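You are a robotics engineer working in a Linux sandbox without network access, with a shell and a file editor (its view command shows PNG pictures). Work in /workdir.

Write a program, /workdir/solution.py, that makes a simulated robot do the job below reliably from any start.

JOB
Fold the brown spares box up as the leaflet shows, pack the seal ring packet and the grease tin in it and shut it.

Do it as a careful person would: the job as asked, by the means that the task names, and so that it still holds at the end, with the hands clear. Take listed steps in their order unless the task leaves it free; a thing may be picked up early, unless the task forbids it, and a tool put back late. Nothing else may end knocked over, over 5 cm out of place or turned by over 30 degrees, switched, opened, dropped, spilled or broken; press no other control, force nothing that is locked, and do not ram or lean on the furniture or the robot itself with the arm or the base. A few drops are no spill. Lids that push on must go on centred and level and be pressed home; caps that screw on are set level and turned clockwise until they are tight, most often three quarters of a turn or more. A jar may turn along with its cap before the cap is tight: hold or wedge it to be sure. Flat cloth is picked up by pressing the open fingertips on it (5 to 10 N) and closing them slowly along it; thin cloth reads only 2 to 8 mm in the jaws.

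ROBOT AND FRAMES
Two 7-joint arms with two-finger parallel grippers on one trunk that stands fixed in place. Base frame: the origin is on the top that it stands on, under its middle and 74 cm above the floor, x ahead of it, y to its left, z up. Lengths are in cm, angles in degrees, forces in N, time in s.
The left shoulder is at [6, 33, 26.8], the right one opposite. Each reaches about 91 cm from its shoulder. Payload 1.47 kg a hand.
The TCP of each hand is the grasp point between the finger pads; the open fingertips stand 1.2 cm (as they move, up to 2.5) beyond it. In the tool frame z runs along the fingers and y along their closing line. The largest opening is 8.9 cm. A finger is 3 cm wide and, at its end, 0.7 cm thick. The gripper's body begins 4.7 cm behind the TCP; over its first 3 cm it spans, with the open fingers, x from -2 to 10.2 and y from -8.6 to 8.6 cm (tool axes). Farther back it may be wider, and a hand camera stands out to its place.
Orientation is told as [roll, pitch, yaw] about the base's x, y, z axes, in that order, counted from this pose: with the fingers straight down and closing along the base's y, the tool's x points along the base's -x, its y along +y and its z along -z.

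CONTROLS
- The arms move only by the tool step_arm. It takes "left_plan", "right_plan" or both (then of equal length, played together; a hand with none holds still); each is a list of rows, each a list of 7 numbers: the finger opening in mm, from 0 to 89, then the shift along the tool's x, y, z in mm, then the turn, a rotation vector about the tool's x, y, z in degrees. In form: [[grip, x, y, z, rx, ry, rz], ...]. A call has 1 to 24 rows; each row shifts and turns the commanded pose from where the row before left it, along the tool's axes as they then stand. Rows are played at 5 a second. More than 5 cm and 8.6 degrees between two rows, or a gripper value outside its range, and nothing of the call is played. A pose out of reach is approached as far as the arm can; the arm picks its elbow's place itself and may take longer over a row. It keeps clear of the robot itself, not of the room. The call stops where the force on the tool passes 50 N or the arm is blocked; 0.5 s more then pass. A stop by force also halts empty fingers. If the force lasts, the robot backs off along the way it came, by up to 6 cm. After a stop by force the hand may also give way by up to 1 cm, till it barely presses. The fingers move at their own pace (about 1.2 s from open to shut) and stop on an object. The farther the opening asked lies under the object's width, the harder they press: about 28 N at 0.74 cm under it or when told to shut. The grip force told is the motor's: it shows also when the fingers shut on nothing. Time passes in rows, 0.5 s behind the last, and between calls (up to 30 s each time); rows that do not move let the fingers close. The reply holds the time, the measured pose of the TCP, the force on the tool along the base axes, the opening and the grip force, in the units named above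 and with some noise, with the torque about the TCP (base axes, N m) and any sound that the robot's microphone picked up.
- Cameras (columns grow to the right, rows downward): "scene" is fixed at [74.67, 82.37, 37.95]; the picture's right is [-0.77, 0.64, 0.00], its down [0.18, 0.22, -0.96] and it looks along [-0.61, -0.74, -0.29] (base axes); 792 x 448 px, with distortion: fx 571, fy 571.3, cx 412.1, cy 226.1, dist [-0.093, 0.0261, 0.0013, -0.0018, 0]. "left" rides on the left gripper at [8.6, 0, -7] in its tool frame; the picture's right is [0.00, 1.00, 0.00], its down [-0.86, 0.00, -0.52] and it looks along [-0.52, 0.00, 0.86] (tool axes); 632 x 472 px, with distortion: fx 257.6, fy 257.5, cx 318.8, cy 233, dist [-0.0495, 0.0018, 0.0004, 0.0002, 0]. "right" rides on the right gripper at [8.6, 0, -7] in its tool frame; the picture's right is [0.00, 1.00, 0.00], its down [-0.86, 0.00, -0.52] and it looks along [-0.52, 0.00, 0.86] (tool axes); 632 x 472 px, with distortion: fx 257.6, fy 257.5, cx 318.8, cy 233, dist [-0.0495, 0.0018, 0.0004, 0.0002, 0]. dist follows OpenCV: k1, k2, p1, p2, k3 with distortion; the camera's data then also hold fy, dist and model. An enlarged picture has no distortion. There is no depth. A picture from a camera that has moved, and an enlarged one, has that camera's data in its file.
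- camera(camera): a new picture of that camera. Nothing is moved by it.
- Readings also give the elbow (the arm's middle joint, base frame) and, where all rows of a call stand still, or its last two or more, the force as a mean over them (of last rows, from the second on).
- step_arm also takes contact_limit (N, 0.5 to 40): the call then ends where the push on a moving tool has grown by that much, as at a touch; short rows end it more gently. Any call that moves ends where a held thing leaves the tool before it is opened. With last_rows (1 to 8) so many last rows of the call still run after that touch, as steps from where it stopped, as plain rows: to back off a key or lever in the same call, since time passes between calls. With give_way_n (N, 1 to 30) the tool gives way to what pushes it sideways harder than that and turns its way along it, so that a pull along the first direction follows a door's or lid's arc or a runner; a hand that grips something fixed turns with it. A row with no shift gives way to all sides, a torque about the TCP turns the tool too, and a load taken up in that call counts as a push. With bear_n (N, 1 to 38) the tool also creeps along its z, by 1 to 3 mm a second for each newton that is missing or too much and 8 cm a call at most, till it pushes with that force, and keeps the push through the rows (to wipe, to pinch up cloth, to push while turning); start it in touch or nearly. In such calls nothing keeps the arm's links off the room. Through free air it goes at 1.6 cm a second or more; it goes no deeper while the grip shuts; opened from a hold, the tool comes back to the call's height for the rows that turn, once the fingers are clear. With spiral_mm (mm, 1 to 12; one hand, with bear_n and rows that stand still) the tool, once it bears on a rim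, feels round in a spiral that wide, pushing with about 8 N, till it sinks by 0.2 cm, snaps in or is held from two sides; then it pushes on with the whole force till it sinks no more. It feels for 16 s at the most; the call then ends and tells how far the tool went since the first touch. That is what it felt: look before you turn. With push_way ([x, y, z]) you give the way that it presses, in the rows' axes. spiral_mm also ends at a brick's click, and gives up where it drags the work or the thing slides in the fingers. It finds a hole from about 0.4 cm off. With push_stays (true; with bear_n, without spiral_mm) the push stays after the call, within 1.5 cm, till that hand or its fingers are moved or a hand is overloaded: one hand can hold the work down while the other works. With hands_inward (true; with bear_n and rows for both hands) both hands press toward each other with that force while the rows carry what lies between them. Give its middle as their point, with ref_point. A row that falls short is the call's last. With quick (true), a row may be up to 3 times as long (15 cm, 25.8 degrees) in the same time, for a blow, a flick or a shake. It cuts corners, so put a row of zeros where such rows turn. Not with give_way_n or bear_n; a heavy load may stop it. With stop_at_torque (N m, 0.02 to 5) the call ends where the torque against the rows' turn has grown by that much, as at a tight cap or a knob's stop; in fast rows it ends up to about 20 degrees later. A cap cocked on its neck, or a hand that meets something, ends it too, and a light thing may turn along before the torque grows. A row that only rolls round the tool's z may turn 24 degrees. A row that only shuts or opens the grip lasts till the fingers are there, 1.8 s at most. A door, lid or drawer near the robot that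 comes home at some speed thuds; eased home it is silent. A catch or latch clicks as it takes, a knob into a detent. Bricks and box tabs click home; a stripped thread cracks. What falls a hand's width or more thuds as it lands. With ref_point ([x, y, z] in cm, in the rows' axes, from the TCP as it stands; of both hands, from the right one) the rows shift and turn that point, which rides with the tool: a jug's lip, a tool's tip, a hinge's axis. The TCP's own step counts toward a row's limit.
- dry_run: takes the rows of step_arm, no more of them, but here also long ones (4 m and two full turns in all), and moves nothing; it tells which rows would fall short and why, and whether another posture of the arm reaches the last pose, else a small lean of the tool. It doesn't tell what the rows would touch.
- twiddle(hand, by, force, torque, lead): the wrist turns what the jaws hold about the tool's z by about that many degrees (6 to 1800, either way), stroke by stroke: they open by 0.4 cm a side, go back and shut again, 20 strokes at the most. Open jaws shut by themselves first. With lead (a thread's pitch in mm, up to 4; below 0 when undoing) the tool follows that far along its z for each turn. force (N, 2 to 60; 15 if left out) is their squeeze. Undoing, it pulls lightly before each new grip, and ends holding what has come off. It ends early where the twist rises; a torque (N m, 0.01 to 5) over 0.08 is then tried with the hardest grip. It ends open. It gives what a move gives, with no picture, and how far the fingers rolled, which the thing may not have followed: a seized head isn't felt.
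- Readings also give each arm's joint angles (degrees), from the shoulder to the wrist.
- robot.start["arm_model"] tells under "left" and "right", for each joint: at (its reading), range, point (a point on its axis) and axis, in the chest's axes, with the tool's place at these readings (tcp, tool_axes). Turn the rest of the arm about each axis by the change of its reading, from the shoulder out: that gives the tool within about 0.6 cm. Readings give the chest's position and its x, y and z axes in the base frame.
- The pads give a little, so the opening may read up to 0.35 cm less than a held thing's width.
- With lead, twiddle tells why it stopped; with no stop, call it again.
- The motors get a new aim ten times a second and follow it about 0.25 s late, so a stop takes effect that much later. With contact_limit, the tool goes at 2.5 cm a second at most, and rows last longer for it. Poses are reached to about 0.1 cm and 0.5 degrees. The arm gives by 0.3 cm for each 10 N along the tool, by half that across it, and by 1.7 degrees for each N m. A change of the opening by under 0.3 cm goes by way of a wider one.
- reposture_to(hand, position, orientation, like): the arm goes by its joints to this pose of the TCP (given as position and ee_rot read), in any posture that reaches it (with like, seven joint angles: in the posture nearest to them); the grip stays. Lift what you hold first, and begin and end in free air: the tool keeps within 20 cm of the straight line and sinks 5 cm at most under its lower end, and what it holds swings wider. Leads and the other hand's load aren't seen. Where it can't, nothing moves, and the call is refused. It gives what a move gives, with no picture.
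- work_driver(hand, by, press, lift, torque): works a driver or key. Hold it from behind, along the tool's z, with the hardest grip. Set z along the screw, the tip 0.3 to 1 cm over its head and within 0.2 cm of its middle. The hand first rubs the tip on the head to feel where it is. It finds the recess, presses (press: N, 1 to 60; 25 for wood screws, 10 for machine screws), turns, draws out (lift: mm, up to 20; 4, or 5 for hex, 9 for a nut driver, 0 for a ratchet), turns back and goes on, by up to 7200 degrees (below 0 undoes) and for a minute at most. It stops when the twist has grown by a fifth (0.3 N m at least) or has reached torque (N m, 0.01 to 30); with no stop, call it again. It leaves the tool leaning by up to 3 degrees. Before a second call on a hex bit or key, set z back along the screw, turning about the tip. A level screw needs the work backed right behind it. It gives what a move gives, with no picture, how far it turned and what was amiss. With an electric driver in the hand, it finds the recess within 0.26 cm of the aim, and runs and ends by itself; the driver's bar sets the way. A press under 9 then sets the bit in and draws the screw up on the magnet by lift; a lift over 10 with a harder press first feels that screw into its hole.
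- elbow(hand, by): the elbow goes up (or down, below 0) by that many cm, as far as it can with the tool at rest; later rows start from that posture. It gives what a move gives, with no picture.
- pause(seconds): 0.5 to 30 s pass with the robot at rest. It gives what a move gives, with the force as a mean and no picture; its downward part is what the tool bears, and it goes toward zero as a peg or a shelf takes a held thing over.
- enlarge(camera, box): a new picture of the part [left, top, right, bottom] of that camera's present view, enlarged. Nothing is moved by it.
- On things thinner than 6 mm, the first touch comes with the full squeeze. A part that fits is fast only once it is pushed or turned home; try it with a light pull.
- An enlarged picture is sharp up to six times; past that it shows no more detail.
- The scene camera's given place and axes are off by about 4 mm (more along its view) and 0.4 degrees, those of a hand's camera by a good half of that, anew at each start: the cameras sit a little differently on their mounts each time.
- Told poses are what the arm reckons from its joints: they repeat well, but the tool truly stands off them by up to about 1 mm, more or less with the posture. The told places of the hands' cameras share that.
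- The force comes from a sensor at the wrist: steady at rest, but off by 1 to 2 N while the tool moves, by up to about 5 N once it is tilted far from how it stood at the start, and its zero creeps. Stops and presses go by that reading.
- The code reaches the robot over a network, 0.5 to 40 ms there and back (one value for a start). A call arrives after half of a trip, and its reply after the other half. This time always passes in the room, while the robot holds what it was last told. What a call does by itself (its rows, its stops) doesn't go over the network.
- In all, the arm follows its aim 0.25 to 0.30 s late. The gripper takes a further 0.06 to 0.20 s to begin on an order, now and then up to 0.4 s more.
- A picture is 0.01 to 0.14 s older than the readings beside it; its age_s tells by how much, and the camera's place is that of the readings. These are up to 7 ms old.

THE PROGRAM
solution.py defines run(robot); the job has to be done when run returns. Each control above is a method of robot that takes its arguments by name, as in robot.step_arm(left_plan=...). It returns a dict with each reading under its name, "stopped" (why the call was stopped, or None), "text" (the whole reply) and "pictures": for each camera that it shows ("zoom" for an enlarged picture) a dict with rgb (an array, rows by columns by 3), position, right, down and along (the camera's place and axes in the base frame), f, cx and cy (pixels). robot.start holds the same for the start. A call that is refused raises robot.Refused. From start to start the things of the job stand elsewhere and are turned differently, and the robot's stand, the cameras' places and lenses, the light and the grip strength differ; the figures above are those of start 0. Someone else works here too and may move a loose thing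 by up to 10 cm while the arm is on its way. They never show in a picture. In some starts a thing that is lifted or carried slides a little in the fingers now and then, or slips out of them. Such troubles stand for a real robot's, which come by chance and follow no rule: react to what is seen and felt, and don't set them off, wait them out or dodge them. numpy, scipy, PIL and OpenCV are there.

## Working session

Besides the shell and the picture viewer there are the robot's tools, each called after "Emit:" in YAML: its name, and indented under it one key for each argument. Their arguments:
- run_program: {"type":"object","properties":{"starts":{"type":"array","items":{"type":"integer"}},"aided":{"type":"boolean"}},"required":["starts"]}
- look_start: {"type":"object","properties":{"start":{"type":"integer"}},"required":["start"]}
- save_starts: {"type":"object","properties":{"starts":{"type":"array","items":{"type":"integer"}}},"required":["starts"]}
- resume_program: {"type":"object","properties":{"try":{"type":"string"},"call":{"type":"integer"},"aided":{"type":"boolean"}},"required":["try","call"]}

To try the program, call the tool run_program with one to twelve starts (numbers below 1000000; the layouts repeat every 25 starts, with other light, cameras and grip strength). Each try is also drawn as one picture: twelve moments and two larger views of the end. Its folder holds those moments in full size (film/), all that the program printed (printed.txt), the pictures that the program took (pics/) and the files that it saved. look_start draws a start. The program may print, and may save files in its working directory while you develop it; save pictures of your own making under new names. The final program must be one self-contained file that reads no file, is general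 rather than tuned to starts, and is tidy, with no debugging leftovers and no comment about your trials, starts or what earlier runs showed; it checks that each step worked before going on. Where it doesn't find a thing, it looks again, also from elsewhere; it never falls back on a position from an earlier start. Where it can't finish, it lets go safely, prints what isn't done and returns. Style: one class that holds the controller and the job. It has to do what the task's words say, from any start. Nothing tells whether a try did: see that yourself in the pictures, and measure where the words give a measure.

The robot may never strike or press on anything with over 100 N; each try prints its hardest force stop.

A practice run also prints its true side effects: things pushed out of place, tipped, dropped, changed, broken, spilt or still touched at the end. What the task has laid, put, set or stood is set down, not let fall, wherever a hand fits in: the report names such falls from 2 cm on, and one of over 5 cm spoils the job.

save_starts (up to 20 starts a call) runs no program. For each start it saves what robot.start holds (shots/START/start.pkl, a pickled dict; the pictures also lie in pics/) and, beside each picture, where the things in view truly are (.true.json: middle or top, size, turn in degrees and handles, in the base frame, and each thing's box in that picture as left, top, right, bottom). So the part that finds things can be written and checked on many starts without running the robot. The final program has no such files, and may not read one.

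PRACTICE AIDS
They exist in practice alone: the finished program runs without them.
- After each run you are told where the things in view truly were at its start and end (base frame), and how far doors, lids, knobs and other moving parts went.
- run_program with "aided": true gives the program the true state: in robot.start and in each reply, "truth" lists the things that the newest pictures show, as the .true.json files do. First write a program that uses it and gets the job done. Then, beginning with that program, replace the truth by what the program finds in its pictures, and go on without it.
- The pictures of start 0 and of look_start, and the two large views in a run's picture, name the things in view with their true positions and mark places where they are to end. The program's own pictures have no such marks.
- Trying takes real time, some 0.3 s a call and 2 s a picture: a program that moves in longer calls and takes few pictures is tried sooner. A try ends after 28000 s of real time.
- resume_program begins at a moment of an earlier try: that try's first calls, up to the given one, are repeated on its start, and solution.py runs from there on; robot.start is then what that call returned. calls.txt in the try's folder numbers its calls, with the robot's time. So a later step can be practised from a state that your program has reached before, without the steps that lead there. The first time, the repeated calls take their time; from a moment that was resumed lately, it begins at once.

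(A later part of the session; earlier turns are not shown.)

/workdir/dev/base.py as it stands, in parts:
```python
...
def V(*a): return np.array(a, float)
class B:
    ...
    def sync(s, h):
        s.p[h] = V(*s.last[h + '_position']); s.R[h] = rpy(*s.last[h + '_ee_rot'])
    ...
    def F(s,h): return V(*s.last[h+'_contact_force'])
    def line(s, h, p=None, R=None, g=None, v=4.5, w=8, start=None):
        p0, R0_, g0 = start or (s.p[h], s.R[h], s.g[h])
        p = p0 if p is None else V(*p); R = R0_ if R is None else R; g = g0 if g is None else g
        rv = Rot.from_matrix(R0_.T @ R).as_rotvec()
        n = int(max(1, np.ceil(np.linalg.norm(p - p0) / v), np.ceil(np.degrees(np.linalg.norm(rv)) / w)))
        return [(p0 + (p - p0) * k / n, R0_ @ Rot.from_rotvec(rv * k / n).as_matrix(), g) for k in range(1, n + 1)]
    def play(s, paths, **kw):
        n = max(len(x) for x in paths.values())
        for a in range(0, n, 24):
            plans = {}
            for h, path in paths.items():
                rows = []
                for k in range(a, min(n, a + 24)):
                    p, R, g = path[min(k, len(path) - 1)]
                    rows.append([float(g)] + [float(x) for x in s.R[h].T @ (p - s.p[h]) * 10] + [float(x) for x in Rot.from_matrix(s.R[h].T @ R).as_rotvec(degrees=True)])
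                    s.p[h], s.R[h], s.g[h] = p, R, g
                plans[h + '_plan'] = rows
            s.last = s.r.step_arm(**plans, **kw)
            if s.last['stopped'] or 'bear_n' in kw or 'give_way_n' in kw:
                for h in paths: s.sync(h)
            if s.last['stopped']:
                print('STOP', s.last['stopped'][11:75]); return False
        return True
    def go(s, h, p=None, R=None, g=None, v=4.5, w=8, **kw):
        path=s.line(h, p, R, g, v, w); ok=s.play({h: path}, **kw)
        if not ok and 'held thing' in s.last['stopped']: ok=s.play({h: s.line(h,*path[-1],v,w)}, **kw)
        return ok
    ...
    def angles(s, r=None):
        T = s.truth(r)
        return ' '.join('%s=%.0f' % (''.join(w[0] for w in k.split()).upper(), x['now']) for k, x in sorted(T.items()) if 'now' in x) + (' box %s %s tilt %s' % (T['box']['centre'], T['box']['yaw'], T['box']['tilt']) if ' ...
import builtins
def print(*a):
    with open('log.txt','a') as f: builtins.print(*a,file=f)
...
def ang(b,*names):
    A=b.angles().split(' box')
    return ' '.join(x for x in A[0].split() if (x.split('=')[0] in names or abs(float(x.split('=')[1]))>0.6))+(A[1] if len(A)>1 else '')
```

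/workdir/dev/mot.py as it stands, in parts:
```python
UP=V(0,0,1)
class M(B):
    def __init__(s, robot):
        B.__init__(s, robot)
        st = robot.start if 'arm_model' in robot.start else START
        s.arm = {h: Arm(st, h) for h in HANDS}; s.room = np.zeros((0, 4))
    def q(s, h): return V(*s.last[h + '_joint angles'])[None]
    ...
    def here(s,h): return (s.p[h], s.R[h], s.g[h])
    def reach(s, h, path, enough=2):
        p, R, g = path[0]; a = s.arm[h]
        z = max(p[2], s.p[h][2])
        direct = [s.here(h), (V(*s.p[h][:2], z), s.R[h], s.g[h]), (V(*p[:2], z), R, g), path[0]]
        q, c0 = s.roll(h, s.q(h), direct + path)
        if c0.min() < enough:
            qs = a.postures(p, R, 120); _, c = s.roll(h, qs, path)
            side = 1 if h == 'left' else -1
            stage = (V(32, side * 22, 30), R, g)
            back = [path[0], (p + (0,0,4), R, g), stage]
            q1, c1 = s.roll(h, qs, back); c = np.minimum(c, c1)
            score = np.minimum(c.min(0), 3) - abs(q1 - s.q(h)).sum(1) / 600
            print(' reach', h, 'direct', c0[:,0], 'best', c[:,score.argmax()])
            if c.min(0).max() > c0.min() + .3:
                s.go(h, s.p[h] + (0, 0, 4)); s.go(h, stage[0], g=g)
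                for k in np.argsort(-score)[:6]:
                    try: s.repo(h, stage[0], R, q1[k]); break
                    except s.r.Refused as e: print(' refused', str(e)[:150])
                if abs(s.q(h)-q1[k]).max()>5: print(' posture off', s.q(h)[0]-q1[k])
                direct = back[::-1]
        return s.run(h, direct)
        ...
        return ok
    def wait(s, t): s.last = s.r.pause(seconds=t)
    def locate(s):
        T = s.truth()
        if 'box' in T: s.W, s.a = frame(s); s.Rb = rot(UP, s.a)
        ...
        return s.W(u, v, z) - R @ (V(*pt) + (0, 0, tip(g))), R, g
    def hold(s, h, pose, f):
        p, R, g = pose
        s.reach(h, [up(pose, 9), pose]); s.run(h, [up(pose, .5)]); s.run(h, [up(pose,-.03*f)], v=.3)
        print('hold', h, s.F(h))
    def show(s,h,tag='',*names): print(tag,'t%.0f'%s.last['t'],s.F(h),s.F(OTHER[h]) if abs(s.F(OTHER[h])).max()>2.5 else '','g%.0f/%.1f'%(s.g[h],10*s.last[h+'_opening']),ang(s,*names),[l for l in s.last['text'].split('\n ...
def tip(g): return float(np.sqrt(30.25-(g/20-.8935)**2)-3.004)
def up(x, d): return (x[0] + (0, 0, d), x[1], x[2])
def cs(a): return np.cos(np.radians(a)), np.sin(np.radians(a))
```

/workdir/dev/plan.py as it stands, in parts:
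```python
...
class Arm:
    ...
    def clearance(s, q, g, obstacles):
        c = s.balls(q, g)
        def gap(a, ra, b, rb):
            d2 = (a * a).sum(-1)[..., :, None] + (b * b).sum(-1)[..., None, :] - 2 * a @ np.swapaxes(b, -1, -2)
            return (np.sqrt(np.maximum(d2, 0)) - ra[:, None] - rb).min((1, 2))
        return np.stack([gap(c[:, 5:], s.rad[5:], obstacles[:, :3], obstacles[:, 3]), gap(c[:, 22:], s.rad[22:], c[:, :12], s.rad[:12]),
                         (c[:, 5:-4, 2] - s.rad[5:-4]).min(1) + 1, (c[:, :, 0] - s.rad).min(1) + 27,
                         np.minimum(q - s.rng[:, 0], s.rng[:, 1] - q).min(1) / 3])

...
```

View /tmp/a.png

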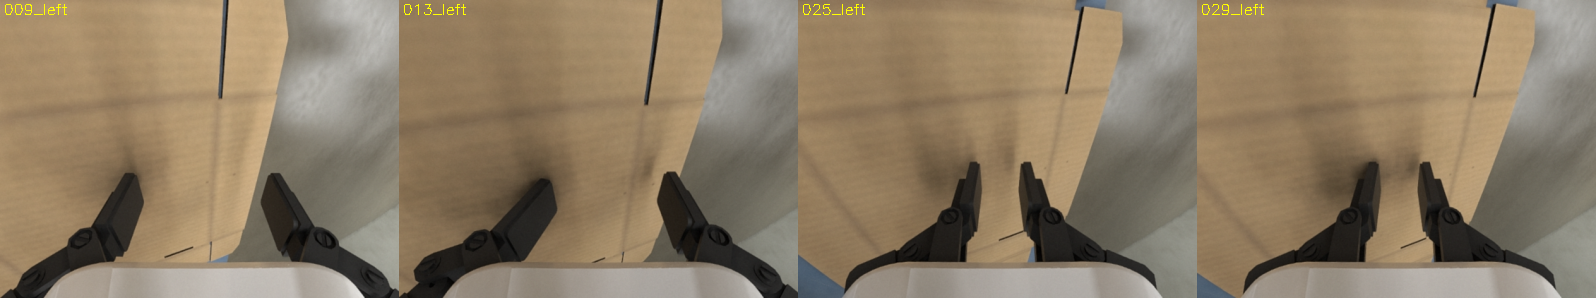

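```bash
cd /workdir
python3 - <<'E'
s=open('dev/plan.py').read()
s=s.replace("gap(c[:, 22:], s.rad[22:], c[:, :12], s.rad[:12]),","np.minimum(gap(c[:, 22:29], s.rad[22:29], c[:, :12], s.rad[:12]) - 2, gap(c[:, 29:], s.rad[29:], c[:, :12], s.rad[:12])),")
s=s.replace("np.minimum(q - s.rng[:, 0], s.rng[:, 1] - q).min(1) / 3","np.minimum(q - s.rng[:, 0], s.rng[:, 1] - (0, 0, 0, 8, 0, 0, 0) - q).min(1) / 4")
open('dev/plan.py','w').write(s)
s=open('dev/mot.py').read()
s=s.replace("        p, R, g = path[0]; a = s.arm[h]\n","        p, R, g = path[0]; a = s.arm[h]; s.sync(h)\n")
s=s.replace("print(' reach', h, 'direct', c0[:,0], 'best', c[:,score.argmax()])","if max(c0.min(),c.min(0).max())<1.5: print(' reach', h, 'direct', c0.min(), 'best', c[:,score.argmax()])")
i=s.index('    def hold('); j=s.index('    def show(')
s=s[:i]+'''    def touch(s,h,d,f=2,v=.15):
        s.play({h:s.line(h,s.p[h]+d,v=v)},contact_limit=f); return bool(s.last['stopped'])
    def hold(s, h, pose, f):
        s.reach(h, [up(pose, 9), pose]); s.run(h, [up(pose, 1.3)]); s.f0=s.F(h)[2]; s.touch(h,V(0,0,-2)); s.press(h,f)
    def press(s,h,f):
        for k in range(3):
            e=f-s.F(h)[2]+s.f0
            if abs(e)<3: break
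            s.run(h,[up(s.here(h),-.028*e)],v=.3)
'''+s[j:]
open('dev/mot.py','w').write(s)
s=open('dev/base.py').read()
s=s.replace("                print('STOP', s.last['stopped'][11:75]); return False","                if 'contact_limit' not in kw: print('STOP', s.last['stopped'][:75])\n                return False")
open('dev/base.py','w').write(s)
E
cat > dev/fold.py <<'E'
def side(b,h,s,v,yaw,overs=(137,)):
    k=s*(1 if yaw==90 else -1); u0=9.15
    def P(u,z,t=0): return b.P(s*(u0+u),v,z,yaw,tu=s*t,g=89,pt=(0,4.44*k,0))
    def A(th):
        c,n=cs(th)
        return P(5.2*c-np.interp(th,[10,40,90],[.6,.4,0]),max(.05,5.2*n-np.interp(th,[50,90],[.95,1.3])),3) if th<=90 else P(3.9*c,.15+3.9*n,3)
    b.reach(h,[P(5.8,8,3),P(5.8,0,3),A(90),A(137)])
    b.run(h,[P(5.8,.5,3)]); b.run(h,[P(5.8,-.03,3)],v=.2); b.show(h,'down')
    b.touch(h,b.Rb@V(-s*1.5,0,0),2.5); b.show(h,'touch'); u0+=s*(b.Rb.T@(b.p[h]-P(5.21,0,3)[0]))[0]; print('u0',u0)
    lift=[P(4.65*cs(t)[0],4.65*cs(t)[1]-.03,3) for t in range(0,49,6)]
    b.run(h,lift[:1],v=.3); b.show(h,'push')
    b.run(h,lift[1:]); b.show(h,'lift')
    b.run(h,[P(6,3,3),P(6,.05,3)]); b.show(h,'rest')
    b.run(h,[A(10)],v=.5); b.show(h,'push'); cur=10
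    for o in overs: b.run(h,[A(t) for t in np.linspace(cur,o,int((o-cur)/8)+2)[1:]]); cur=o; b.show(h,'over%d'%o)
    b.wait(5); b.show(h,'held')
    b.run(h,[A(t) for t in np.linspace(cur,60,8)]+[up(A(60),5)]); b.show(h,'done')
def ear(b,h,s,e,yaw):
    def E(th):
        c,n=cs(th); r=4.2; o=np.interp(th,[0,90,180],[1.1,1.5,1.1]); z=1.5
        return b.P(s*(9.4-r*n+o*c),e*(9.3+r*c+o*n),z,yaw,tu=s*np.interp(th,[0,60,150],[10,8,0]),tv=e*5)
    arc=[E(t) for t in range(-15,151,15)]
    b.reach(h,[up(arc[0],7)]+arc); b.run(h,arc[:1])
    for k in (1,4,7,10): b.run(h,arc[k:k+3]); b.show(h,'ear')
    b.wait(3); b.run(h,arc[:4:-1]+[up(arc[5],7)]); b.show(h,'done')
E
cat > dev/e5.py <<'E'
def run(robot):
    b=M(robot); b.locate(); F,K='right','left'
    b.hold(F,b.P(0,-4,.3,-90,tv=-25),28)
    side(b,K,1,4,90,(120,137,150,160)); b.locate(); side(b,K,-1,4,90,(137,145))
E
bash dev/mk dev/fold.py dev/e5.py
```

```text
(no output)
```

Emit:
run_program:
  starts: [10]
  aided: true

```text
start 10: the program ran to its end; ended at 78 s after 39 calls; force stops 0; side effects: spares is still touched; picture: runs/019_start10/film.png
truly, at the start (base frame, cm): brown spares box middle [23.7, 7.5, 0.2], turned 1.0 degrees; seal ring packet middle [24.5, -26.1, 0.9], turned 120.0 degrees; brown spares box inside top [23.7, 7.7, 0.3], turned 1.0 degrees; grease tin middle [11.6, -23.1, 0.9], turned -118.0 degrees; brown spares box right side middle [35.6, 7.7, 0.2], turned to 0.0 degrees (shut 90.0, open 0.0); brown spares box right front ear middle [35.7, -4.6, 0.2], turned to -0.0 degrees (shut 90.0, open 0.0); brown spares box right back ear middle [35.4, 19.9, 0.2], turned to 0.0 degrees (shut 90.0, open 0.0); brown spares box front wall middle [23.9, -4.8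, 0.2], turned to -0.0 degrees (shut 90.0, open 0.0); brown spares box back wall middle [23.6, 19.9, 0.2], turned to -0.0 degrees (shut 90.0, open 0.0); brown spares box wall top middle [23.9, -7.8, 0.2], turned to -0.0 degrees (shut 90.0, open 0.0); brown spares box inner wall middle [24.0, -10.7, 0.2], turned to -0.0 degrees (shut 90.0, open 0.0); brown spares box right lid wing middle [34.2, 32.1, 0.2], turned to 0.0 degrees (shut 90.0, open 0.0); brown spares box lid middle [23.5, 31.7, 0.2], turned to 0.0 degrees (shut 90.0, open 0.0); brown spares box left side middle [11.9, 7.4, 0.2], turned to 0.0 degrees (shut 90.0, open 0.0); brown spares box left front ear middle [12.1, -4.9, 0.2], turned to -0.0 degrees (shut 90.0, open 0.0); brown spares box left back ear middle [11.8, 19.6, 0.2], turned to 0.0 degrees (shut 90.0, open 0.0)
truly, at the end (base frame, cm): brown spares box middle [23.2, 7.5, 0.2], turned 2.0 degrees; seal ring packet middle [24.5, -26.1, 0.9], turned 120.0 degrees; brown spares box inside top [23.2, 7.7, 0.3], turned 2.0 degrees; grease tin middle [11.6, -23.1, 0.9], turned -118.0 degrees; brown spares box front wall middle [23.8, -4.8, 0.2], turned to 0.0 degrees (shut 90.0, open 0.0); brown spares box wall top middle [23.9, -7.8, 0.2], turned to -0.0 degrees (shut 90.0, open 0.0); brown spares box left side middle [11.4, 7.1, 0.2], turned to 0.3 degrees (shut 90.0, open 0.0); brown spares box right side middle [35.1, 8.0, 0.2], turned to 0.9 degrees (shut 90.0, open 0.0); brown spares box left back ear middle [10.9, 19.3, 0.2], turned to 0.0 degrees (shut 90.0, open 0.0); brown spares box inner wall middle [24.0, -10.7, 0.2], turned to -0.0 degrees (shut 90.0, open 0.0); brown spares box right front ear middle [35.5, -4.2, 0.2], turned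 to 0.0 degrees (shut 90.0, open 0.0); brown spares box left front ear middle [12.0, -5.2, 0.2], turned to 0.0 degrees (shut 90.0, open 0.0); brown spares box back wall middle [22.7, 19.9, 0.2], turned to 0.0 degrees (shut 90.0, open 0.0); brown spares box right back ear middle [34.5, 20.3, 0.2], turned to 0.0 degrees (shut 90.0, open 0.0); brown spares box left lid wing middle [11.5, 31.6, 0.2], turned to 0.0 degrees (shut 90.0, open 0.0); brown spares box lid middle [22.3, 31.7, 0.2], turned to -0.0 degrees (shut 90.0, open 0.0)
truly, parts that move: brown spares box right side turns from 90 (shut) to 0 (open) degrees: 0 at the start, 0 to 0.9 on the way, 0.9 at the end; brown spares box right front ear turns from 90 (shut) to 0 (open) degrees: -0 at the start, -0 to -0 on the way, 0 at the end; brown spares box right back ear turns from 90 (shut) to 0 (open) degrees: 0 at the start, 0 to 0 on the way, 0 at the end; brown spares box front wall turns from 90 (shut) to 0 (open) degrees: -0 at the start, -0 to -0 on the way, 0 at the end; brown spares box back wall turns from 90 (shut) to 0 (open) degrees: -0 at the start, -0 to -0 on the way, 0 at the end; brown spares box wall top turns from 90 (shut) to 0 (open) degrees: -0 at the start, -0 to -0 on the way, -0 at the end; brown spares box inner wall turns from 90 (shut) to 0 (open) degrees: -0 at the start, -0 to -0 on the way, -0 at the end; brown spares box right lid wing turns from 90 (shut) to 0 (open) degrees: 0 at the start, 0 to 0 on the way, 0 at the end
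```

```bash
cd /workdir; bash dev/l
```

```text
 reach left direct -1594.013503390165 best [0.9  9.   3.17 9.   2.42 6.  ]
down t24 [ 0.1  0.1 -0.1] [-4.9 -4.6 26.5] g89/88.8  [23.8, 7.6, 0.2] 1.0 tilt 0 
touch t26 [ 0.  -0.1  0.1]  g89/88.8  [23.7, 7.6, 0.2] 1.0 tilt 0 
u0 9.260567692333272
push t26 [ 2.9  1.6 -0.5] [-1.8 -0.6  4.1] g89/88.8 RS=1 [23.4, 7.5, 0.2] 2.0 tilt 0 
lift t29 [0.2 0.1 0.3] [-1.4  0.   3.2] g89/88.8 RS=1 [23.3, 7.6, 0.2] 2.0 tilt 0 
rest t30 [-0.4  0.1  0. ] [-1.5  0.   3.6] g89/88.8 RS=1 [23.3, 7.6, 0.2] 2.0 tilt 0 
push t31 [ 2.9  0.6 -0.6] [-1.6 -0.5  4. ] g89/88.8 RS=1 [23.3, 7.6, 0.2] 2.0 tilt 0 
over120 t34 [0.1 0.4 0. ] [-1.5 -0.7  3.9] g89/88.8 RS=1 [23.1, 7.5, 0.2] 2.0 tilt 0 
over137 t35 [-0.5  0.1  0. ] [-1.2  0.2  3.2] g89/88.8 RS=1 [23.1, 7.5, 0.2] 2.0 tilt 0 
over150 t36 [ 0.1 -0.1  0. ] [-1.1  0.1  3.2] g89/88.8 RS=1 [23.1, 7.5, 0.2] 2.0 tilt 0 
over160 t37 [-0.1  0.2 -0.2] [-1.1  0.   3.3] g89/88.8 RS=1 [23.1, 7.5, 0.2] 2.0 tilt 0 
held t43 [-0.2  0.1 -0.2] [-1.3 -0.4  3.3] g89/88.8 RS=1 [23.1, 7.5, 0.2] 2.0 tilt 0 
done t45 [ 0.1  0.  -0.1] [-1.2 -0.2  3.2] g89/88.8 RS=1 [23.1, 7.5, 0.2] 2.0 tilt 0 
 reach left direct -0.9262925152497488 best [1.06 5.45 2.67 9.   0.62 5.97]
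down t59 [0.2 0.1 2.6] [-1.  -0.3  3.5] g89/88.8 RS=1 [23.1, 7.5, 0.2] 2.0 tilt 0 
touch t60 [0.5 0.2 1. ]  g89/88.8 RS=1 [23.1, 7.5, 0.2] 2.0 tilt 0 
u0 9.728526475537814
push t61 [-3.  -0.6  5.3]  g89/89.2 RS=1 [23.1, 7.5, 0.2] 2.0 tilt 0 
lift t63 [0.  0.1 0. ]  g89/88.8 RS=1 [23.1, 7.5, 0.2] 2.0 tilt 0 
rest t64 [-0.2  1.1  3.1]  g89/89.2 RS=1 [23.1, 7.5, 0.2] 2.0 tilt 0 
push t65 [-1.2  1.8  4. ]  g89/88.8 RS=1 [23.1, 7.5, 0.2] 2.0 tilt 0 
over137 t69 [ 0.   0.1 -0.2]  g89/88.8 RS=1 [23.2, 7.5, 0.2] 2.0 tilt 0 
over145 t70 [0.  0.1 0. ]  g89/88.8 RS=1 [23.2, 7.5, 0.2] 2.0 tilt 0 
held t75 [-0.1  0.4 -0.2]  g89/88.8 RS=1 [23.2, 7.5, 0.2] 2.0 tilt 0 
done t78 [ 0.2  0.2 -0.1]  g89/88.8 RS=1 [23.2, 7.5, 0.2] 2.0 tilt 0 
```

```bash
cd /workdir
python3 - <<'E'
s=open('dev/base.py').read()
s=s.replace("for h in paths: s.sync(h)","for h in (('left','right') if s.last['stopped'] else paths): s.sync(h)")
open('dev/base.py','w').write(s)
s=open('dev/mot.py').read()
s=s.replace("    def press(s,h,f):",'''    def push(s,h,d,f,k,most,f0=None):
        f0=s.F(h) if f0 is None else f0; went=0
        for _ in range(8):
            e=f+(s.F(h)-f0)@d
            if e<.1*f or went>=most: break
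            x=min(e/k,most-went); s.run(h,[(s.p[h]+d*x,s.R[h],s.g[h])],v=.3); went+=x
        return went
    def press(s,h,f):''')
open('dev/mot.py','w').write(s)
s=open('dev/fold.py').read()
s=s.replace("b.touch(h,b.Rb@V(-s*1.5,0,0),2.5); b.show(h,'touch'); u0+=s*(b.Rb.T@(b.p[h]-P(5.21,0,3)[0]))[0]; print('u0',u0)","u0+=1.15-b.push(h,b.Rb@V(-s,0,0),12,19,2); print('u0',u0)")
open('dev/fold.py','w').write(s)
E
bash dev/mk dev/fold.py dev/e5.py
```

```text
(no output)
```

Emit:
run_program:
  starts: [10]
  aided: true

```text
start 10: the program ran to its end; ended at 83 s after 47 calls; force stops 1, the hardest at 50 N; side effects: spares is still touched; picture: runs/020_start10/film.png
truly, at the start (base frame, cm): brown spares box middle [23.7, 7.5, 0.2], turned 1.0 degrees; seal ring packet middle [24.5, -26.1, 0.9], turned 120.0 degrees; brown spares box inside top [23.7, 7.7, 0.3], turned 1.0 degrees; grease tin middle [11.6, -23.1, 0.9], turned -118.0 degrees; brown spares box right side middle [35.6, 7.7, 0.2], turned to 0.0 degrees (shut 90.0, open 0.0); brown spares box right front ear middle [35.7, -4.6, 0.2], turned to -0.0 degrees (shut 90.0, open 0.0); brown spares box right back ear middle [35.4, 19.9, 0.2], turned to 0.0 degrees (shut 90.0, open 0.0); brown spares box front wall middle [23.9, -4.8, 0.2], turned to -0.0 degrees (shut 90.0, open 0.0); brown spares box back wall middle [23.6, 19.9, 0.2], turned to -0.0 degrees (shut 90.0, open 0.0); brown spares box wall top middle [23.9, -7.8, 0.2], turned to -0.0 degrees (shut 90.0, open 0.0); brown spares box inner wall middle [24.0, -10.7, 0.2], turned to -0.0 degrees (shut 90.0, open 0.0); brown spares box right lid wing middle [34.2, 32.1, 0.2], turned to 0.0 degrees (shut 90.0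, open 0.0); brown spares box lid middle [23.5, 31.7, 0.2], turned to 0.0 degrees (shut 90.0, open 0.0); brown spares box left side middle [11.9, 7.4, 0.2], turned to 0.0 degrees (shut 90.0, open 0.0); brown spares box left front ear middle [12.1, -4.9, 0.2], turned to -0.0 degrees (shut 90.0, open 0.0); brown spares box left back ear middle [11.8, 19.6, 0.2], turned to 0.0 degrees (shut 90.0, open 0.0)
truly, at the end (base frame, cm): brown spares box middle [24.7, 7.6, 0.2], turned -1.0 degrees; seal ring packet middle [24.5, -26.1, 0.9], turned 120.0 degrees; brown spares box inside top [24.7, 7.8, 0.3], turned -1.0 degrees; grease tin middle [11.6, -23.1, 0.9], turned -118.0 degrees; brown spares box front wall middle [24.4, -4.7, 0.2], turned to 0.1 degrees (shut 90.0, open 0.0); brown spares box wall top middle [24.3, -7.7, 0.2], turned to -0.0 degrees (shut 90.0, open 0.0); brown spares box right side middle [34.0, 7.3, 2.8], turned to 86.0 degrees (shut 90.0, open 0.0); brown spares box left side middle [12.9, 7.9, 0.2], turned to 0.0 degrees (shut 90.0, open 0.0); brown spares box right front ear middle [34.4, -4.8, 2.7], turned to -14.1 degrees (shut 90.0, open 0.0); brown spares box left back ear middle [13.2, 20.1, 0.2], turned to 0.1 degrees (shut 90.0, open 0.0); brown spares box inner wall middle [24.2, -10.7, 0.2], turned to -0.0 degrees (shut 90.0, open 0.0); brown spares box left front ear middle [12.6, -4.4, 0.2], turned to 0.0 degrees (shut 90.0, open 0.0); brown spares box back wall middle [25.0, 19.9, 0.2], turned to 0.0 degrees (shut 90.0, open 0.0); brown spares box right back ear middle [35.0, 19.5, 2.7], turned to -14.0 degrees (shut 90.0, open 0.0); brown spares box left lid wing middle [14.5, 32.3, 0.2], turned to 0.0 degrees (shut 90.0, open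 0.0); brown spares box lid middle [25.3, 31.7, 0.2], turned to -0.0 degrees (shut 90.0, open 0.0)
truly, parts that move: brown spares box right side turns from 90 (shut) to 0 (open) degrees: 0 at the start, 0 to 148 on the way, 86 at the end; brown spares box right front ear turns from 90 (shut) to 0 (open) degrees: -0 at the start, -32.3 to -0 on the way, -14.1 at the end; brown spares box right back ear turns from 90 (shut) to 0 (open) degrees: 0 at the start, -32.2 to 0 on the way, -14 at the end; brown spares box front wall turns from 90 (shut) to 0 (open) degrees: -0 at the start, -0 to 0.1 on the way, 0.1 at the end; brown spares box back wall turns from 90 (shut) to 0 (open) degrees: -0 at the start, -0 to 0.1 on the way, 0 at the end; brown spares box wall top turns from 90 (shut) to 0 (open) degrees: -0 at the start, -0 to -0 on the way, -0 at the end; brown spares box inner wall turns from 90 (shut) to 0 (open) degrees: -0 at the start, -0 to -0 on the way, -0 at the end; brown spares box right lid wing turns from 90 (shut) to 0 (open) degrees: 0 at the start, 0 to 0 on the way, 0 at the end
```

```bash
cd /workdir; bash dev/l
```

```text
 reach left direct -1594.013503390165 best [0.83 9.   3.17 9.   2.42 6.  ]
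down t26 [0.2 0.1 0.2] [-3.5 -5.3 25.2] g89/88.8  [23.8, 7.6, 0.2] 1.0 tilt 0 
u0 8.952030480968459
push t30 [11.   4.7 -0.3] [-4.4 -3.3 24.6] g89/89.2 RS=2 [23.6, 7.6, 0.2] 1.0 tilt 0 
lift t32 [ 0.  -0.2  0.2] [-4.9 -3.5 25.3] g89/88.8 RS=14 [23.6, 7.6, 0.2] 1.0 tilt 0 
rest t33 [0.  0.4 0.3] [-5.2 -3.5 24.9] g89/88.8 RS=14 [23.6, 7.6, 0.2] 1.0 tilt 0 
push t34 [8.1 3.5 2. ] [-5.6 -5.  26.7] g89/89.2 RS=18 [23.6, 7.6, 0.2] 1.0 tilt 0 
over120 t38 [3.8 1.5 2.1] [-5.1 -3.4 24.8] g89/88.8 RS=117 [23.6, 7.6, 0.2] 1.0 tilt 0 
over137 t39 [1.6 1.7 4.5] [-5.4 -4.8 26.1] g89/88.8 RS=133 [23.6, 7.6, 0.2] 1.0 tilt 0 
over150 t40 [ 4.4  3.9 10.8] [-4.8 -3.  24.4] g89/89.2 RBE=-8 RFE=-8 RS=139 [23.6, 7.6, 0.2] 1.0 tilt 0 
over160 t41 [ 6.5  6.2 14.6] [-4.9 -3.5 24.4] g89/89.2 RBE=-20 RFE=-20 RS=144 [23.6, 7.6, 0.2] 1.0 tilt 0 
held t46 [ 5.5  4.7 11.9] [-5.3 -3.7 25. ] g89/89.6 RBE=-32 RFE=-32 RS=148 [23.6, 7.6, 0.2] 1.0 tilt 0 
done t49 [ 0.3  0.1 -0.1] [-5.4 -4.3 25.6] g89/88.8 RBE=-14 RFE=-14 RS=86 [23.6, 7.6, 0.2] 1.0 tilt 0 
 reach left direct -1.0269195315476551 best [0.91 5.24 2.67 9.   0.52 5.92]
down t62 [-0.2  0.4  2.6] [-4.3 -2.4 23.6] g89/88.8 RBE=-14 RFE=-14 RS=86 [23.6, 7.6, 0.2] 1.0 tilt 0 
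u0 8.3
push t68 [-10.6   4.3   1.3] [ 2.4 -2.7 19.8] g89/89.2 RBE=-14 RFE=-14 RS=86 [24.3, 7.6, 0.2] 0.0 tilt 0 
lift t70 [-0.5  0.2 -0.2] [ 3.8 -1.9 18.2] g89/88.8 RBE=-14 RFE=-14 RS=86 [24.5, 7.5, 0.2] 0.0 tilt 0 
rest t71 [0.3 0.  0.4] [ 3.4 -2.8 18.9] g89/88.8 RBE=-14 RFE=-14 RS=86 [24.5, 7.5, 0.2] 0.0 tilt 0 
push t73 [-7.9  0.2  0. ] [ 3.9 -1.4 17.4] g89/88.8 RBE=-14 RFE=-14 RS=86 [24.6, 7.6, 0.2] -1.0 tilt 0 
STOP stopped in row 4 (right hand): the force on the tool passed its limit at 50
over137 t74 [-0.1  0.4  0. ]  g89/88.8 RBE=-14 RFE=-14 RS=86 [24.7, 7.6, 0.2] -1.0 tilt 0 
over145 t75 [0.2 0.2 0. ]  g89/88.8 RBE=-14 RFE=-14 RS=86 [24.7, 7.6, 0.2] -1.0 tilt 0 
held t80 [ 0.   0.3 -0.1]  g89/88.8 RBE=-14 RFE=-14 RS=86 [24.7, 7.6, 0.2] -1.0 tilt 0 
done t83 [-0.1  0.2 -0.3]  g89/88.8 RBE=-14 RFE=-14 RS=86 [24.7, 7.6, 0.2] -1.0 tilt 0 
```

```bash
cd /workdir
cat > dev/e6.py <<'E'
def run(robot):
    b=M(robot); b.locate(); F,h='right','left'
    b.hold(F,b.P(0,-3,.3,-90,tv=-25),17)
    for s in (1,-1):
        v=4;k=s
        def P(u,z,t=3,tv=0): return b.P(s*(9.15+u),v,z,90,tu=s*t,tv=tv,g=89,pt=(1.5*(tv>0),4.44*k,0))
        b.reach(h,[P(5.8,8),P(5.8,0),P(5.8,0,tv=15)])
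        for f,t,tv in ((4,3,0),(7,3,0),(4,3,15),(7,3,15),(5,8,0),(5,8,15)):
            b.locate(); b.run(h,[P(5.9,1.5,t,tv),P(5.9,.5,t,tv)]); f0=b.F(h); z=.5-b.push(h,-UP,2.5,10,1); 
            x=b.push(h,b.Rb@V(-s,0,0),f,15,2,f0); a=b.F(h)-f0; A=ang(b)
            b.run(h,[(b.p[h]+b.Rb@V(-s*.15,0,1.1),b.R[h],89)],v=.3); print(s,f,t,tv,'z%.2f x%.2f'%(z,x),a,A[:5],b.F(h)-f0,ang(b),b.F(F))
            b.run(h,[P(6,2.5,t,tv),P(4.2,2.5,t,tv),P(4.2,.2,t,tv),P(4.2,1.5,t,tv)],v=1.5)
        b.run(h,[P(5,8)])
E
bash dev/mk dev/e6.py
```

```text
(no output)
```

Emit:
run_program:
  starts: [10]
  aided: true

```text
start 10: the program ran to its end; ended at 157 s after 138 calls; force stops 0; side effects: spares is still touched; picture: runs/021_start10/film.png
truly, at the start (base frame, cm): brown spares box middle [23.7, 7.5, 0.2], turned 1.0 degrees; seal ring packet middle [24.5, -26.1, 0.9], turned 120.0 degrees; brown spares box inside top [23.7, 7.7, 0.3], turned 1.0 degrees; grease tin middle [11.6, -23.1, 0.9], turned -118.0 degrees; brown spares box right side middle [35.6, 7.7, 0.2], turned to 0.0 degrees (shut 90.0, open 0.0); brown spares box right front ear middle [35.7, -4.6, 0.2], turned to -0.0 degrees (shut 90.0, open 0.0); brown spares box right back ear middle [35.4, 19.9, 0.2], turned to 0.0 degrees (shut 90.0, open 0.0); brown spares box front wall middle [23.9, -4.8, 0.2], turned to -0.0 degrees (shut 90.0, open 0.0); brown spares box back wall middle [23.6, 19.9, 0.2], turned to -0.0 degrees (shut 90.0, open 0.0); brown spares box wall top middle [23.9, -7.8, 0.2], turned to -0.0 degrees (shut 90.0, open 0.0); brown spares box inner wall middle [24.0, -10.7, 0.2], turned to -0.0 degrees (shut 90.0, open 0.0); brown spares box right lid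 wing middle [34.2, 32.1, 0.2], turned to 0.0 degrees (shut 90.0, open 0.0); brown spares box lid middle [23.5, 31.7, 0.2], turned to 0.0 degrees (shut 90.0, open 0.0); brown spares box left side middle [11.9, 7.4, 0.2], turned to 0.0 degrees (shut 90.0, open 0.0); brown spares box left front ear middle [12.1, -4.9, 0.2], turned to -0.0 degrees (shut 90.0, open 0.0); brown spares box left back ear middle [11.8, 19.6, 0.2], turned to 0.0 degrees (shut 90.0, open 0.0)
truly, at the end (base frame, cm): brown spares box middle [24.3, 7.7, 0.2], turned 0.0 degrees; seal ring packet middle [24.5, -26.1, 0.9], turned 120.0 degrees; brown spares box inside top [24.3, 7.8, 0.3], turned 0.0 degrees; grease tin middle [11.6, -23.1, 0.9], turned -118.0 degrees; brown spares box front wall middle [24.3, -4.7, 0.2], turned to 0.0 degrees (shut 90.0, open 0.0); brown spares box left side middle [12.5, 7.7, 0.2], turned to 0.3 degrees (shut 90.0, open 0.0); brown spares box wall top middle [24.3, -7.7, 0.2], turned to -0.0 degrees (shut 90.0, open 0.0); brown spares box left back ear middle [12.6, 19.9, 0.2], turned to 0.0 degrees (shut 90.0, open 0.0); brown spares box right side middle [36.1, 7.6, 0.2], turned to 1.2 degrees (shut 90.0, open 0.0); brown spares box left front ear middle [12.5, -4.6, 0.2], turned to 0.0 degrees (shut 90.0, open 0.0); brown spares box inner wall middle [24.3, -10.6, 0.2], turned to -0.0 degrees (shut 90.0, open 0.0); brown spares box right front ear middle [36.1, -4.6, 0.2], turned to -0.0 degrees (shut 90.0, open 0.0); brown spares box back wall middle [24.4, 20.0, 0.2], turned to 0.0 degrees (shut 90.0, open 0.0); brown spares box right back ear middle [36.2, 19.9, 0.2], turned to 0.0 degrees (shut 90.0, open 0.0); brown spares box left lid wing middle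 [13.6, 32.2, 0.2], turned to 0.0 degrees (shut 90.0, open 0.0); brown spares box lid middle [24.4, 31.8, 0.2], turned to -0.0 degrees (shut 90.0, open 0.0)
truly, parts that move: brown spares box right side turns from 90 (shut) to 0 (open) degrees: 0 at the start, 0 to 14 on the way, 1.2 at the end; brown spares box right front ear turns from 90 (shut) to 0 (open) degrees: -0 at the start, -0 to -0 on the way, -0 at the end; brown spares box right back ear turns from 90 (shut) to 0 (open) degrees: 0 at the start, 0 to 0 on the way, 0 at the end; brown spares box front wall turns from 90 (shut) to 0 (open) degrees: -0 at the start, -0 to -0 on the way, 0 at the end; brown spares box back wall turns from 90 (shut) to 0 (open) degrees: -0 at the start, -0 to -0 on the way, 0 at the end; brown spares box wall top turns from 90 (shut) to 0 (open) degrees: -0 at the start, -0 to -0 on the way, -0 at the end; brown spares box inner wall turns from 90 (shut) to 0 (open) degrees: -0 at the start, -0 to -0 on the way, -0 at the end; brown spares box right lid wing turns from 90 (shut) to 0 (open) degrees: 0 at the start, 0 to 0 on the way, 0 at the end
```

```bash
cd /workdir; bash dev/l
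```

```text
1 4 3 0 z-0.29 x0.83 [ 3.9 -0.7  0.5] RS=1  [ 4.9  1.4 -2.8] RS=10 [23.7, 7.6, 0.2] 1.0 tilt 0 [-2.8 -1.2 13.4]
1 7 3 0 z-0.23 x0.99 [ 7.2  1.7 -0.1] RS=1  [ 6.9  2.3 -2.7] RS=11 [23.5, 7.6, 0.2] 2.0 tilt 0 [-4.  -1.8 14.3]
1 4 3 15 z-0.32 x0.88 [ 5.5 -0.3  1.6] RS=2  [ 5.9  1.4 -1.8] RS=12 [23.6, 7.7, 0.2] 2.0 tilt 0 [-3.6 -1.5 13.6]
1 7 3 15 z-0.25 x1.15 [ 7.4  1.7 -0.8] RS=4  [ 7.3  2.  -1.7] RS=13 [23.4, 7.7, 0.2] 3.0 tilt 0 [-4.6 -1.4 14.2]
1 5 8 0 z-0.50 x0.97 [ 4.5  1.1 -0.3] RS=2  [ 5.6  1.6 -2.9] RS=14 [23.4, 7.7, 0.2] 3.0 tilt 0 [-4.2 -0.7 14. ]
1 5 8 15 z-0.50 x1.04 [ 5.  -0.5 -0.5] RS=3  [ 5.1  2.1 -2. ] RS=14 [23.3, 7.7, 0.2] 3.0 tilt 0 [-5.  -0.9 14.3]
 reach left direct -7.368227549755615 best [-0.76  2.33  2.67  9.   -0.77  0.96]
-1 4 3 0 z0.00 x0.89 [-4.2 -0.3  3.4] RS=1  [-0.4 -0.2  0. ] LS=1 RS=1 [23.5, 7.7, 0.2] 3.0 tilt 0 [-1.9 -0.3 12.3]
-1 7 3 0 z0.01 x1.20 [-7.   0.7  4.1] RS=1  [-0.1 -0.1  0.1] RS=1 [23.9, 7.6, 0.2] 2.0 tilt 0 [ 1.  -0.8 10.9]
-1 4 3 15 z-0.14 x0.30 [-4.2 -0.2  7.7] RS=1  [-0.3  0.1  0.3] RS=1 [23.9, 7.6, 0.2] 2.0 tilt 0 [ 1.  -0.9 11.3]
-1 7 3 15 z0.02 x0.99 [-6.6 -0.5  3.9] RS=1  [0.3 0.  0.1] RS=1 [24.1, 7.7, 0.2] 1.0 tilt 0 [ 1.6 -1.2 10.6]
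-1 5 8 0 z-0.01 x0.89 [-6.  -0.4  3.2] RS=1  [-0.3 -0.1 -0.1] RS=1 [24.2, 7.7, 0.2] 0.0 tilt 0 [ 1.5 -0.9 11. ]
-1 5 8 15 z0.01 x0.89 [-6.4  0.8  8.3] RS=1  [-0.2 -0.4 -0.2] RS=1 [24.3, 7.7, 0.2] 0.0 tilt 0 [ 2.3 -0.2 10.2]
```

```bash
cd /workdir
grep -n repost runs/021*/calls.txt; cat > dev/e6.py <<'E'
def run(robot):
    b=M(robot); b.locate(); F,h='right','left'
    b.hold(F,b.P(2,1,.3,-90,tv=-20),20)
    s=-1; v=5.5
    for f,t,tv,g,yaw,fz in ((4,0,0,0,0,2.5),(7,0,0,0,0,2.5),(7,-2,0,0,0,2.5),(7,1.5,0,0,0,2.5),(7,0,10,0,0,2.5),(7,0,0,40,0,2.5),(7,0,0,0,20,2.5),(7,-6,0,0,0,2.5)):
        def P(u,z): return b.P(s*(9.15+u),v,z,yaw,tu=s*t,tv=tv,g=g,pt=(1.5,0,0))
        b.locate(); b.reach(h,[P(5.9,3),P(5.9,0)])
        b.run(h,[P(5.9,1.5),P(5.9,.5)]); f0=b.F(h); z=.5-b.push(h,-UP,fz,10,1); 
        x=b.push(h,b.Rb@V(-s,0,0),f,17,2,f0); a=b.F(h)-f0; A=ang(b)
        b.run(h,[(b.p[h]+b.Rb@V(-s*.15,0,1.1),b.R[h],g)],v=.3); print(f,t,tv,g,yaw,'z%.2f x%.2f'%(z,x),a,A[:5],b.F(h)-f0,ang(b),b.F(F))
        b.run(h,[P(6,2.5),P(4.2,2.5),P(4.2,.2),P(4.2,1.5)],v=1.5)
    b.run(h,[P(5,15)]); b.go(h,g=40); robot.enlarge(camera=h,box=[230,240,410,375])
E
bash dev/mk dev/e6.py
```

```text
3:3 4.8 s reposture_to
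10:10 19.4 s reposture_to
77:77 94.1 s reposture_to
```

Emit:
run_program:
  starts: [10]
  aided: true

```text
start 10: the program ran to its end; ended at 132 s after 99 calls; force stops 0; side effects: spares is still touched; picture: runs/022_start10/film.png
truly, at the start (base frame, cm): brown spares box middle [23.7, 7.5, 0.2], turned 1.0 degrees; seal ring packet middle [24.5, -26.1, 0.9], turned 120.0 degrees; brown spares box inside top [23.7, 7.7, 0.3], turned 1.0 degrees; grease tin middle [11.6, -23.1, 0.9], turned -118.0 degrees; brown spares box right side middle [35.6, 7.7, 0.2], turned to 0.0 degrees (shut 90.0, open 0.0); brown spares box right front ear middle [35.7, -4.6, 0.2], turned to -0.0 degrees (shut 90.0, open 0.0); brown spares box right back ear middle [35.4, 19.9, 0.2], turned to 0.0 degrees (shut 90.0, open 0.0); brown spares box front wall middle [23.9, -4.8, 0.2], turned to -0.0 degrees (shut 90.0, open 0.0); brown spares box back wall middle [23.6, 19.9, 0.2], turned to -0.0 degrees (shut 90.0, open 0.0); brown spares box wall top middle [23.9, -7.8, 0.2], turned to -0.0 degrees (shut 90.0, open 0.0); brown spares box inner wall middle [24.0, -10.7, 0.2], turned to -0.0 degrees (shut 90.0, open 0.0); brown spares box right lid wing middle [34.2, 32.1, 0.2], turned to 0.0 degrees (shut 90.0, open 0.0); brown spares box lid middle [23.5, 31.7, 0.2], turned to 0.0 degrees (shut 90.0, open 0.0); brown spares box left side middle [11.9, 7.4, 0.2], turned to 0.0 degrees (shut 90.0, open 0.0); brown spares box left front ear middle [12.1, -4.9, 0.2], turned to -0.0 degrees (shut 90.0, open 0.0); brown spares box left back ear middle [11.8, 19.6, 0.2], turned to 0.0 degrees (shut 90.0, open 0.0)
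truly, at the end (base frame, cm): brown spares box middle [24.4, 7.8, 0.2], turned -2.0 degrees; seal ring packet middle [24.5, -26.1, 0.9], turned 120.0 degrees; brown spares box inside top [24.4, 8.0, 0.3], turned -2.0 degrees; grease tin middle [11.6, -23.1, 0.9], turned -118.0 degrees; brown spares box right side middle [36.2, 7.4, 0.2], turned to 0.1 degrees (shut 90.0, open 0.0); brown spares box back wall middle [24.9, 20.1, 0.2], turned to 0.0 degrees (shut 90.0, open 0.0); brown spares box front wall middle [23.9, -4.5, 0.2], turned to 0.1 degrees (shut 90.0, open 0.0); brown spares box left side middle [12.6, 8.2, 0.2], turned to 0.0 degrees (shut 90.0, open 0.0); brown spares box wall top middle [23.8, -7.5, 0.2], turned to -0.0 degrees (shut 90.0, open 0.0); brown spares box right back ear middle [36.6, 19.6, 0.2], turned to 0.1 degrees (shut 90.0, open 0.0); brown spares box right front ear middle [35.7, -4.9, 0.2], turned to 0.0 degrees (shut 90.0, open 0.0); brown spares box left back ear middle [13.1, 20.5, 0.2], turned to 0.0 degrees (shut 90.0, open 0.0); brown spares box left front ear middle [12.2, -4.0, 0.2], turned to -0.0 degrees (shut 90.0, open 0.0); brown spares box inner wall middle [23.7, -10.5, 0.2], turned to -0.0 degrees (shut 90.0, open 0.0); brown spares box lid middle [25.3, 31.9, 0.2], turned to -0.0 degrees (shut 90.0, open 0.0); brown spares box right lid wing middle [36.1, 31.9, 0.2], turned to 0.0 degrees (shut 90.0, open 0.0)
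truly, parts that move: brown spares box right side turns from 90 (shut) to 0 (open) degrees: 0 at the start, 0 to 0.1 on the way, 0.1 at the end; brown spares box right front ear turns from 90 (shut) to 0 (open) degrees: -0 at the start, -0 to -0 on the way, 0 at the end; brown spares box right back ear turns from 90 (shut) to 0 (open) degrees: 0 at the start, 0 to 0.1 on the way, 0.1 at the end; brown spares box front wall turns from 90 (shut) to 0 (open) degrees: -0 at the start, -0 to 0.1 on the way, 0.1 at the end; brown spares box back wall turns from 90 (shut) to 0 (open) degrees: -0 at the start, -0 to -0 on the way, 0 at the end; brown spares box wall top turns from 90 (shut) to 0 (open) degrees: -0 at the start, -0 to -0 on the way, -0 at the end; brown spares box inner wall turns from 90 (shut) to 0 (open) degrees: -0 at the start, -0 to -0 on the way, -0 at the end; brown spares box right lid wing turns from 90 (shut) to 0 (open) degrees: 0 at the start, 0 to 0 on the way, 0 at the end
```

```bash
cd /workdir; bash dev/l
```

```text
 reach left direct -1720.0988379988194 best [ 3.72  2.91  3.61  9.   -0.6   6.  ]
 posture off [-33.42  24.31 -12.61   4.87   8.72 -30.18 -24.51]
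4 0 0 0 0 z-0.22 x0.28 [-4.2  1.5  8.6]  [23. [-0.1 -0.2  0. ]  [23.8, 7.6, 0.2] 1.0 tilt 0 [-4.  -3.7 18.7]
 reach left direct -1.147528853036576 best [ 3.79  2.8   3.55  9.   -0.66  6.  ]
 posture off [-33.45  24.23 -12.63   4.98   8.62 -30.31 -24.44]
7 0 0 0 0 z-0.21 x0.99 [-8.3 -0.6  7.6]  [23. [-4.6  0.7 -1.7] LS=6 [24.0, 7.7, 0.2] 0.0 tilt 0 [-0.6 -1.2 16.4]
 reach left direct -1.2048278325983972 best [ 4.5   1.46  3.97  9.   -1.45  4.81]
7 -2 0 0 0 z-0.15 x0.96 [-8.1  0.4  5.6]  [24. [-4.4  0.3 -1.4] LS=8 [24.1, 7.7, 0.2] 0.0 tilt 0 [ 1.2 -0.4 15.4]
 reach left direct -1.3172307974196542 best [ 4.67  1.17  3.88  9.   -1.61  4.66]
7 1.5 0 0 0 z-0.01 x1.00 [-7.4 -0.8  4.1]  [24. [-5.5  0.4 -2. ] LS=8 [24.3, 7.7, 0.2] -1.0 tilt 0 [ 2.  -0.5 15.2]
7 0 10 0 0 z-0.15 x0.85 [-10.7   1.4   6.4]  [24. [-7.4  1.2 -2. ] LS=8 [24.4, 7.8, 0.2] -2.0 tilt 0 [ 3.5  0.2 14.3]
 reach left direct -598.5182277159597 best [ 4.26  0.86  3.88  9.   -1.76  6.  ]
7 0 0 40 0 z-0.08 x0.87 [-8.7 -1.5  5.6]  [24. [-5.2 -0.1 -2.1] LS=9 [24.4, 7.8, 0.2] -2.0 tilt 0 [ 3.7  0.3 14.5]
 reach left direct -1.7148371561473255 best [ 4.53  1.13  3.92  9.   -1.63  4.66]
7 0 0 0 20 z-0.24 x0.30 [-6.2  3.  12.8]  [24. [ 0.3 -0.2  0.1]  [24.4, 7.8, 0.2] -2.0 tilt 0 [ 3.2  0.3 14.5]
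 reach left direct -1.5890181358318856 best [ 3.9   1.51  4.06  9.   -1.39  5.17]
7 -6 0 0 0 z-0.27 x0.39 [-6.5  1.4 12.8]  [24. [ 0.   0.3 -0.2]  [24.4, 7.8, 0.2] -2.0 tilt 0 [ 3.2  0.1 14.6]
```

```bash
cd /workdir
python3 - <<'E'
s=open('dev/mot.py').read()
s=s.replace("s.f0=s.F(h)[2]; s.touch","s.f0=s.F(h)[2]; s.touch").replace("s.room = np.zeros((0, 4))","s.room = np.zeros((0, 4)); s.f0=0")
s=s.replace("'g%.0f/%.1f'%(s.g[h],10*s.last[h+'_opening']),","'g%.0f/%.1f'%(s.g[h],10*s.last[h+'_opening']) if s.last[h+'_opening']>.1 else '',")
s=s.replace("    def wait(s, t)","""    def away(s,h):
        s.run(h,[up(s.here(h),8)]); s.run(h,[(V(30,30 if h=='left' else -30,28),s.R[h],s.g[h])])
    def wait(s, t)""")
open('dev/mot.py','w').write(s)
s=open('dev/base.py').read()
s=s.replace("' box %s %s tilt %s'","' box %s %s t%s'")
open('dev/base.py','w').write(s)
E
cat > dev/fold.py <<'E'
def pry(b,h,P,L,inward):
    b.run(h,[P(L+.7,.6)]); f0=b.F(h); b.run(h,[P(L+.7,.02)],v=.3)
    x=b.push(h,inward,7.5,17,2,f0); b.run(h,[P(L+.55-x,1.15)],v=.3); b.show(h,'pry %.2f'%x)
    b.run(h,[P(L+1.5-x,1.15),P(L+1.5-x,.1)],v=.6); b.run(h,[P(L+1.1-x,.1)]); x+=b.push(h,inward,5,17,.5,f0)-.4
    return 1.1-x
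def side(b,h,s,v,yaw,over=150):
    u0=9.15; k=-s*(1 if yaw==0 else -1)
    def P(u,z): return b.P(s*(u0+u),v,z,yaw,pt=(1.5*k,0,0))
    def A(th):
        c,n=cs(th); r=np.interp(th,[90,150],[4.3,4]); o=np.interp(th,[10,40,90,130,150],[.5,.4,0,0,.3])
        return P(5.2*c-o,max(.1,5.2*n-.75)) if th<=90 else P(r*c-o*n,.15+r*n+o*c)
    b.reach(h,[P(5.8,8),P(5.8,0),A(90),A(over)])
    u0+=pry(b,h,P,5.21,b.Rb@V(-s,0,0)); cur=10
    for o in (40,90,over): b.run(h,[A(t) for t in np.linspace(cur,o,int((o-cur)/7)+2)[1:]]); cur=o; b.show(h,'over%d'%o)
    b.wait(5); b.show(h,'held')
    b.run(h,[A(t) for t in np.linspace(cur,70,8)]+[up(A(70),5)]); b.show(h,'done')
def ear(b,h,s,e,yaw,over=140):
    def E(th):
        c,n=cs(th); r=4.3; o=np.interp(th,[0,45,90,135,180],[1.1,1.8,1.5,1.8,1.1]); z=1.6
        return b.P(s*(9.25-r*n+o*c),e*(9.3+r*c+o*n),z,yaw,tu=s*np.interp(th,[0,60,150],[8,6,0]),tv=e*5)
    arc=[E(t) for t in np.linspace(-28,over,13)]
    b.reach(h,[up(arc[0],7)]+arc); b.run(h,arc[:1])
    for k in (1,7): b.run(h,arc[k:k+6]); b.show(h,'ear')
    b.wait(3); b.run(h,arc[:5:-1]+[up(arc[6],7)]); b.show(h,'done')
E
cat > dev/e5.py <<'E'
def run(robot):
    b=M(robot); b.locate(); F,K='right','left'
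    b.hold(F,b.P(0,-3,.3,-90,tv=-20),22)
    side(b,K,1,5,0); b.locate(); b.press(F,22); side(b,K,-1,5,0); b.press(F,15)
    for s in (-1,1): b.locate(); ear(b,K,s,1,90 if s>0 else -90)
E
bash dev/mk dev/fold.py dev/e5.py
```

```text
(no output)
```

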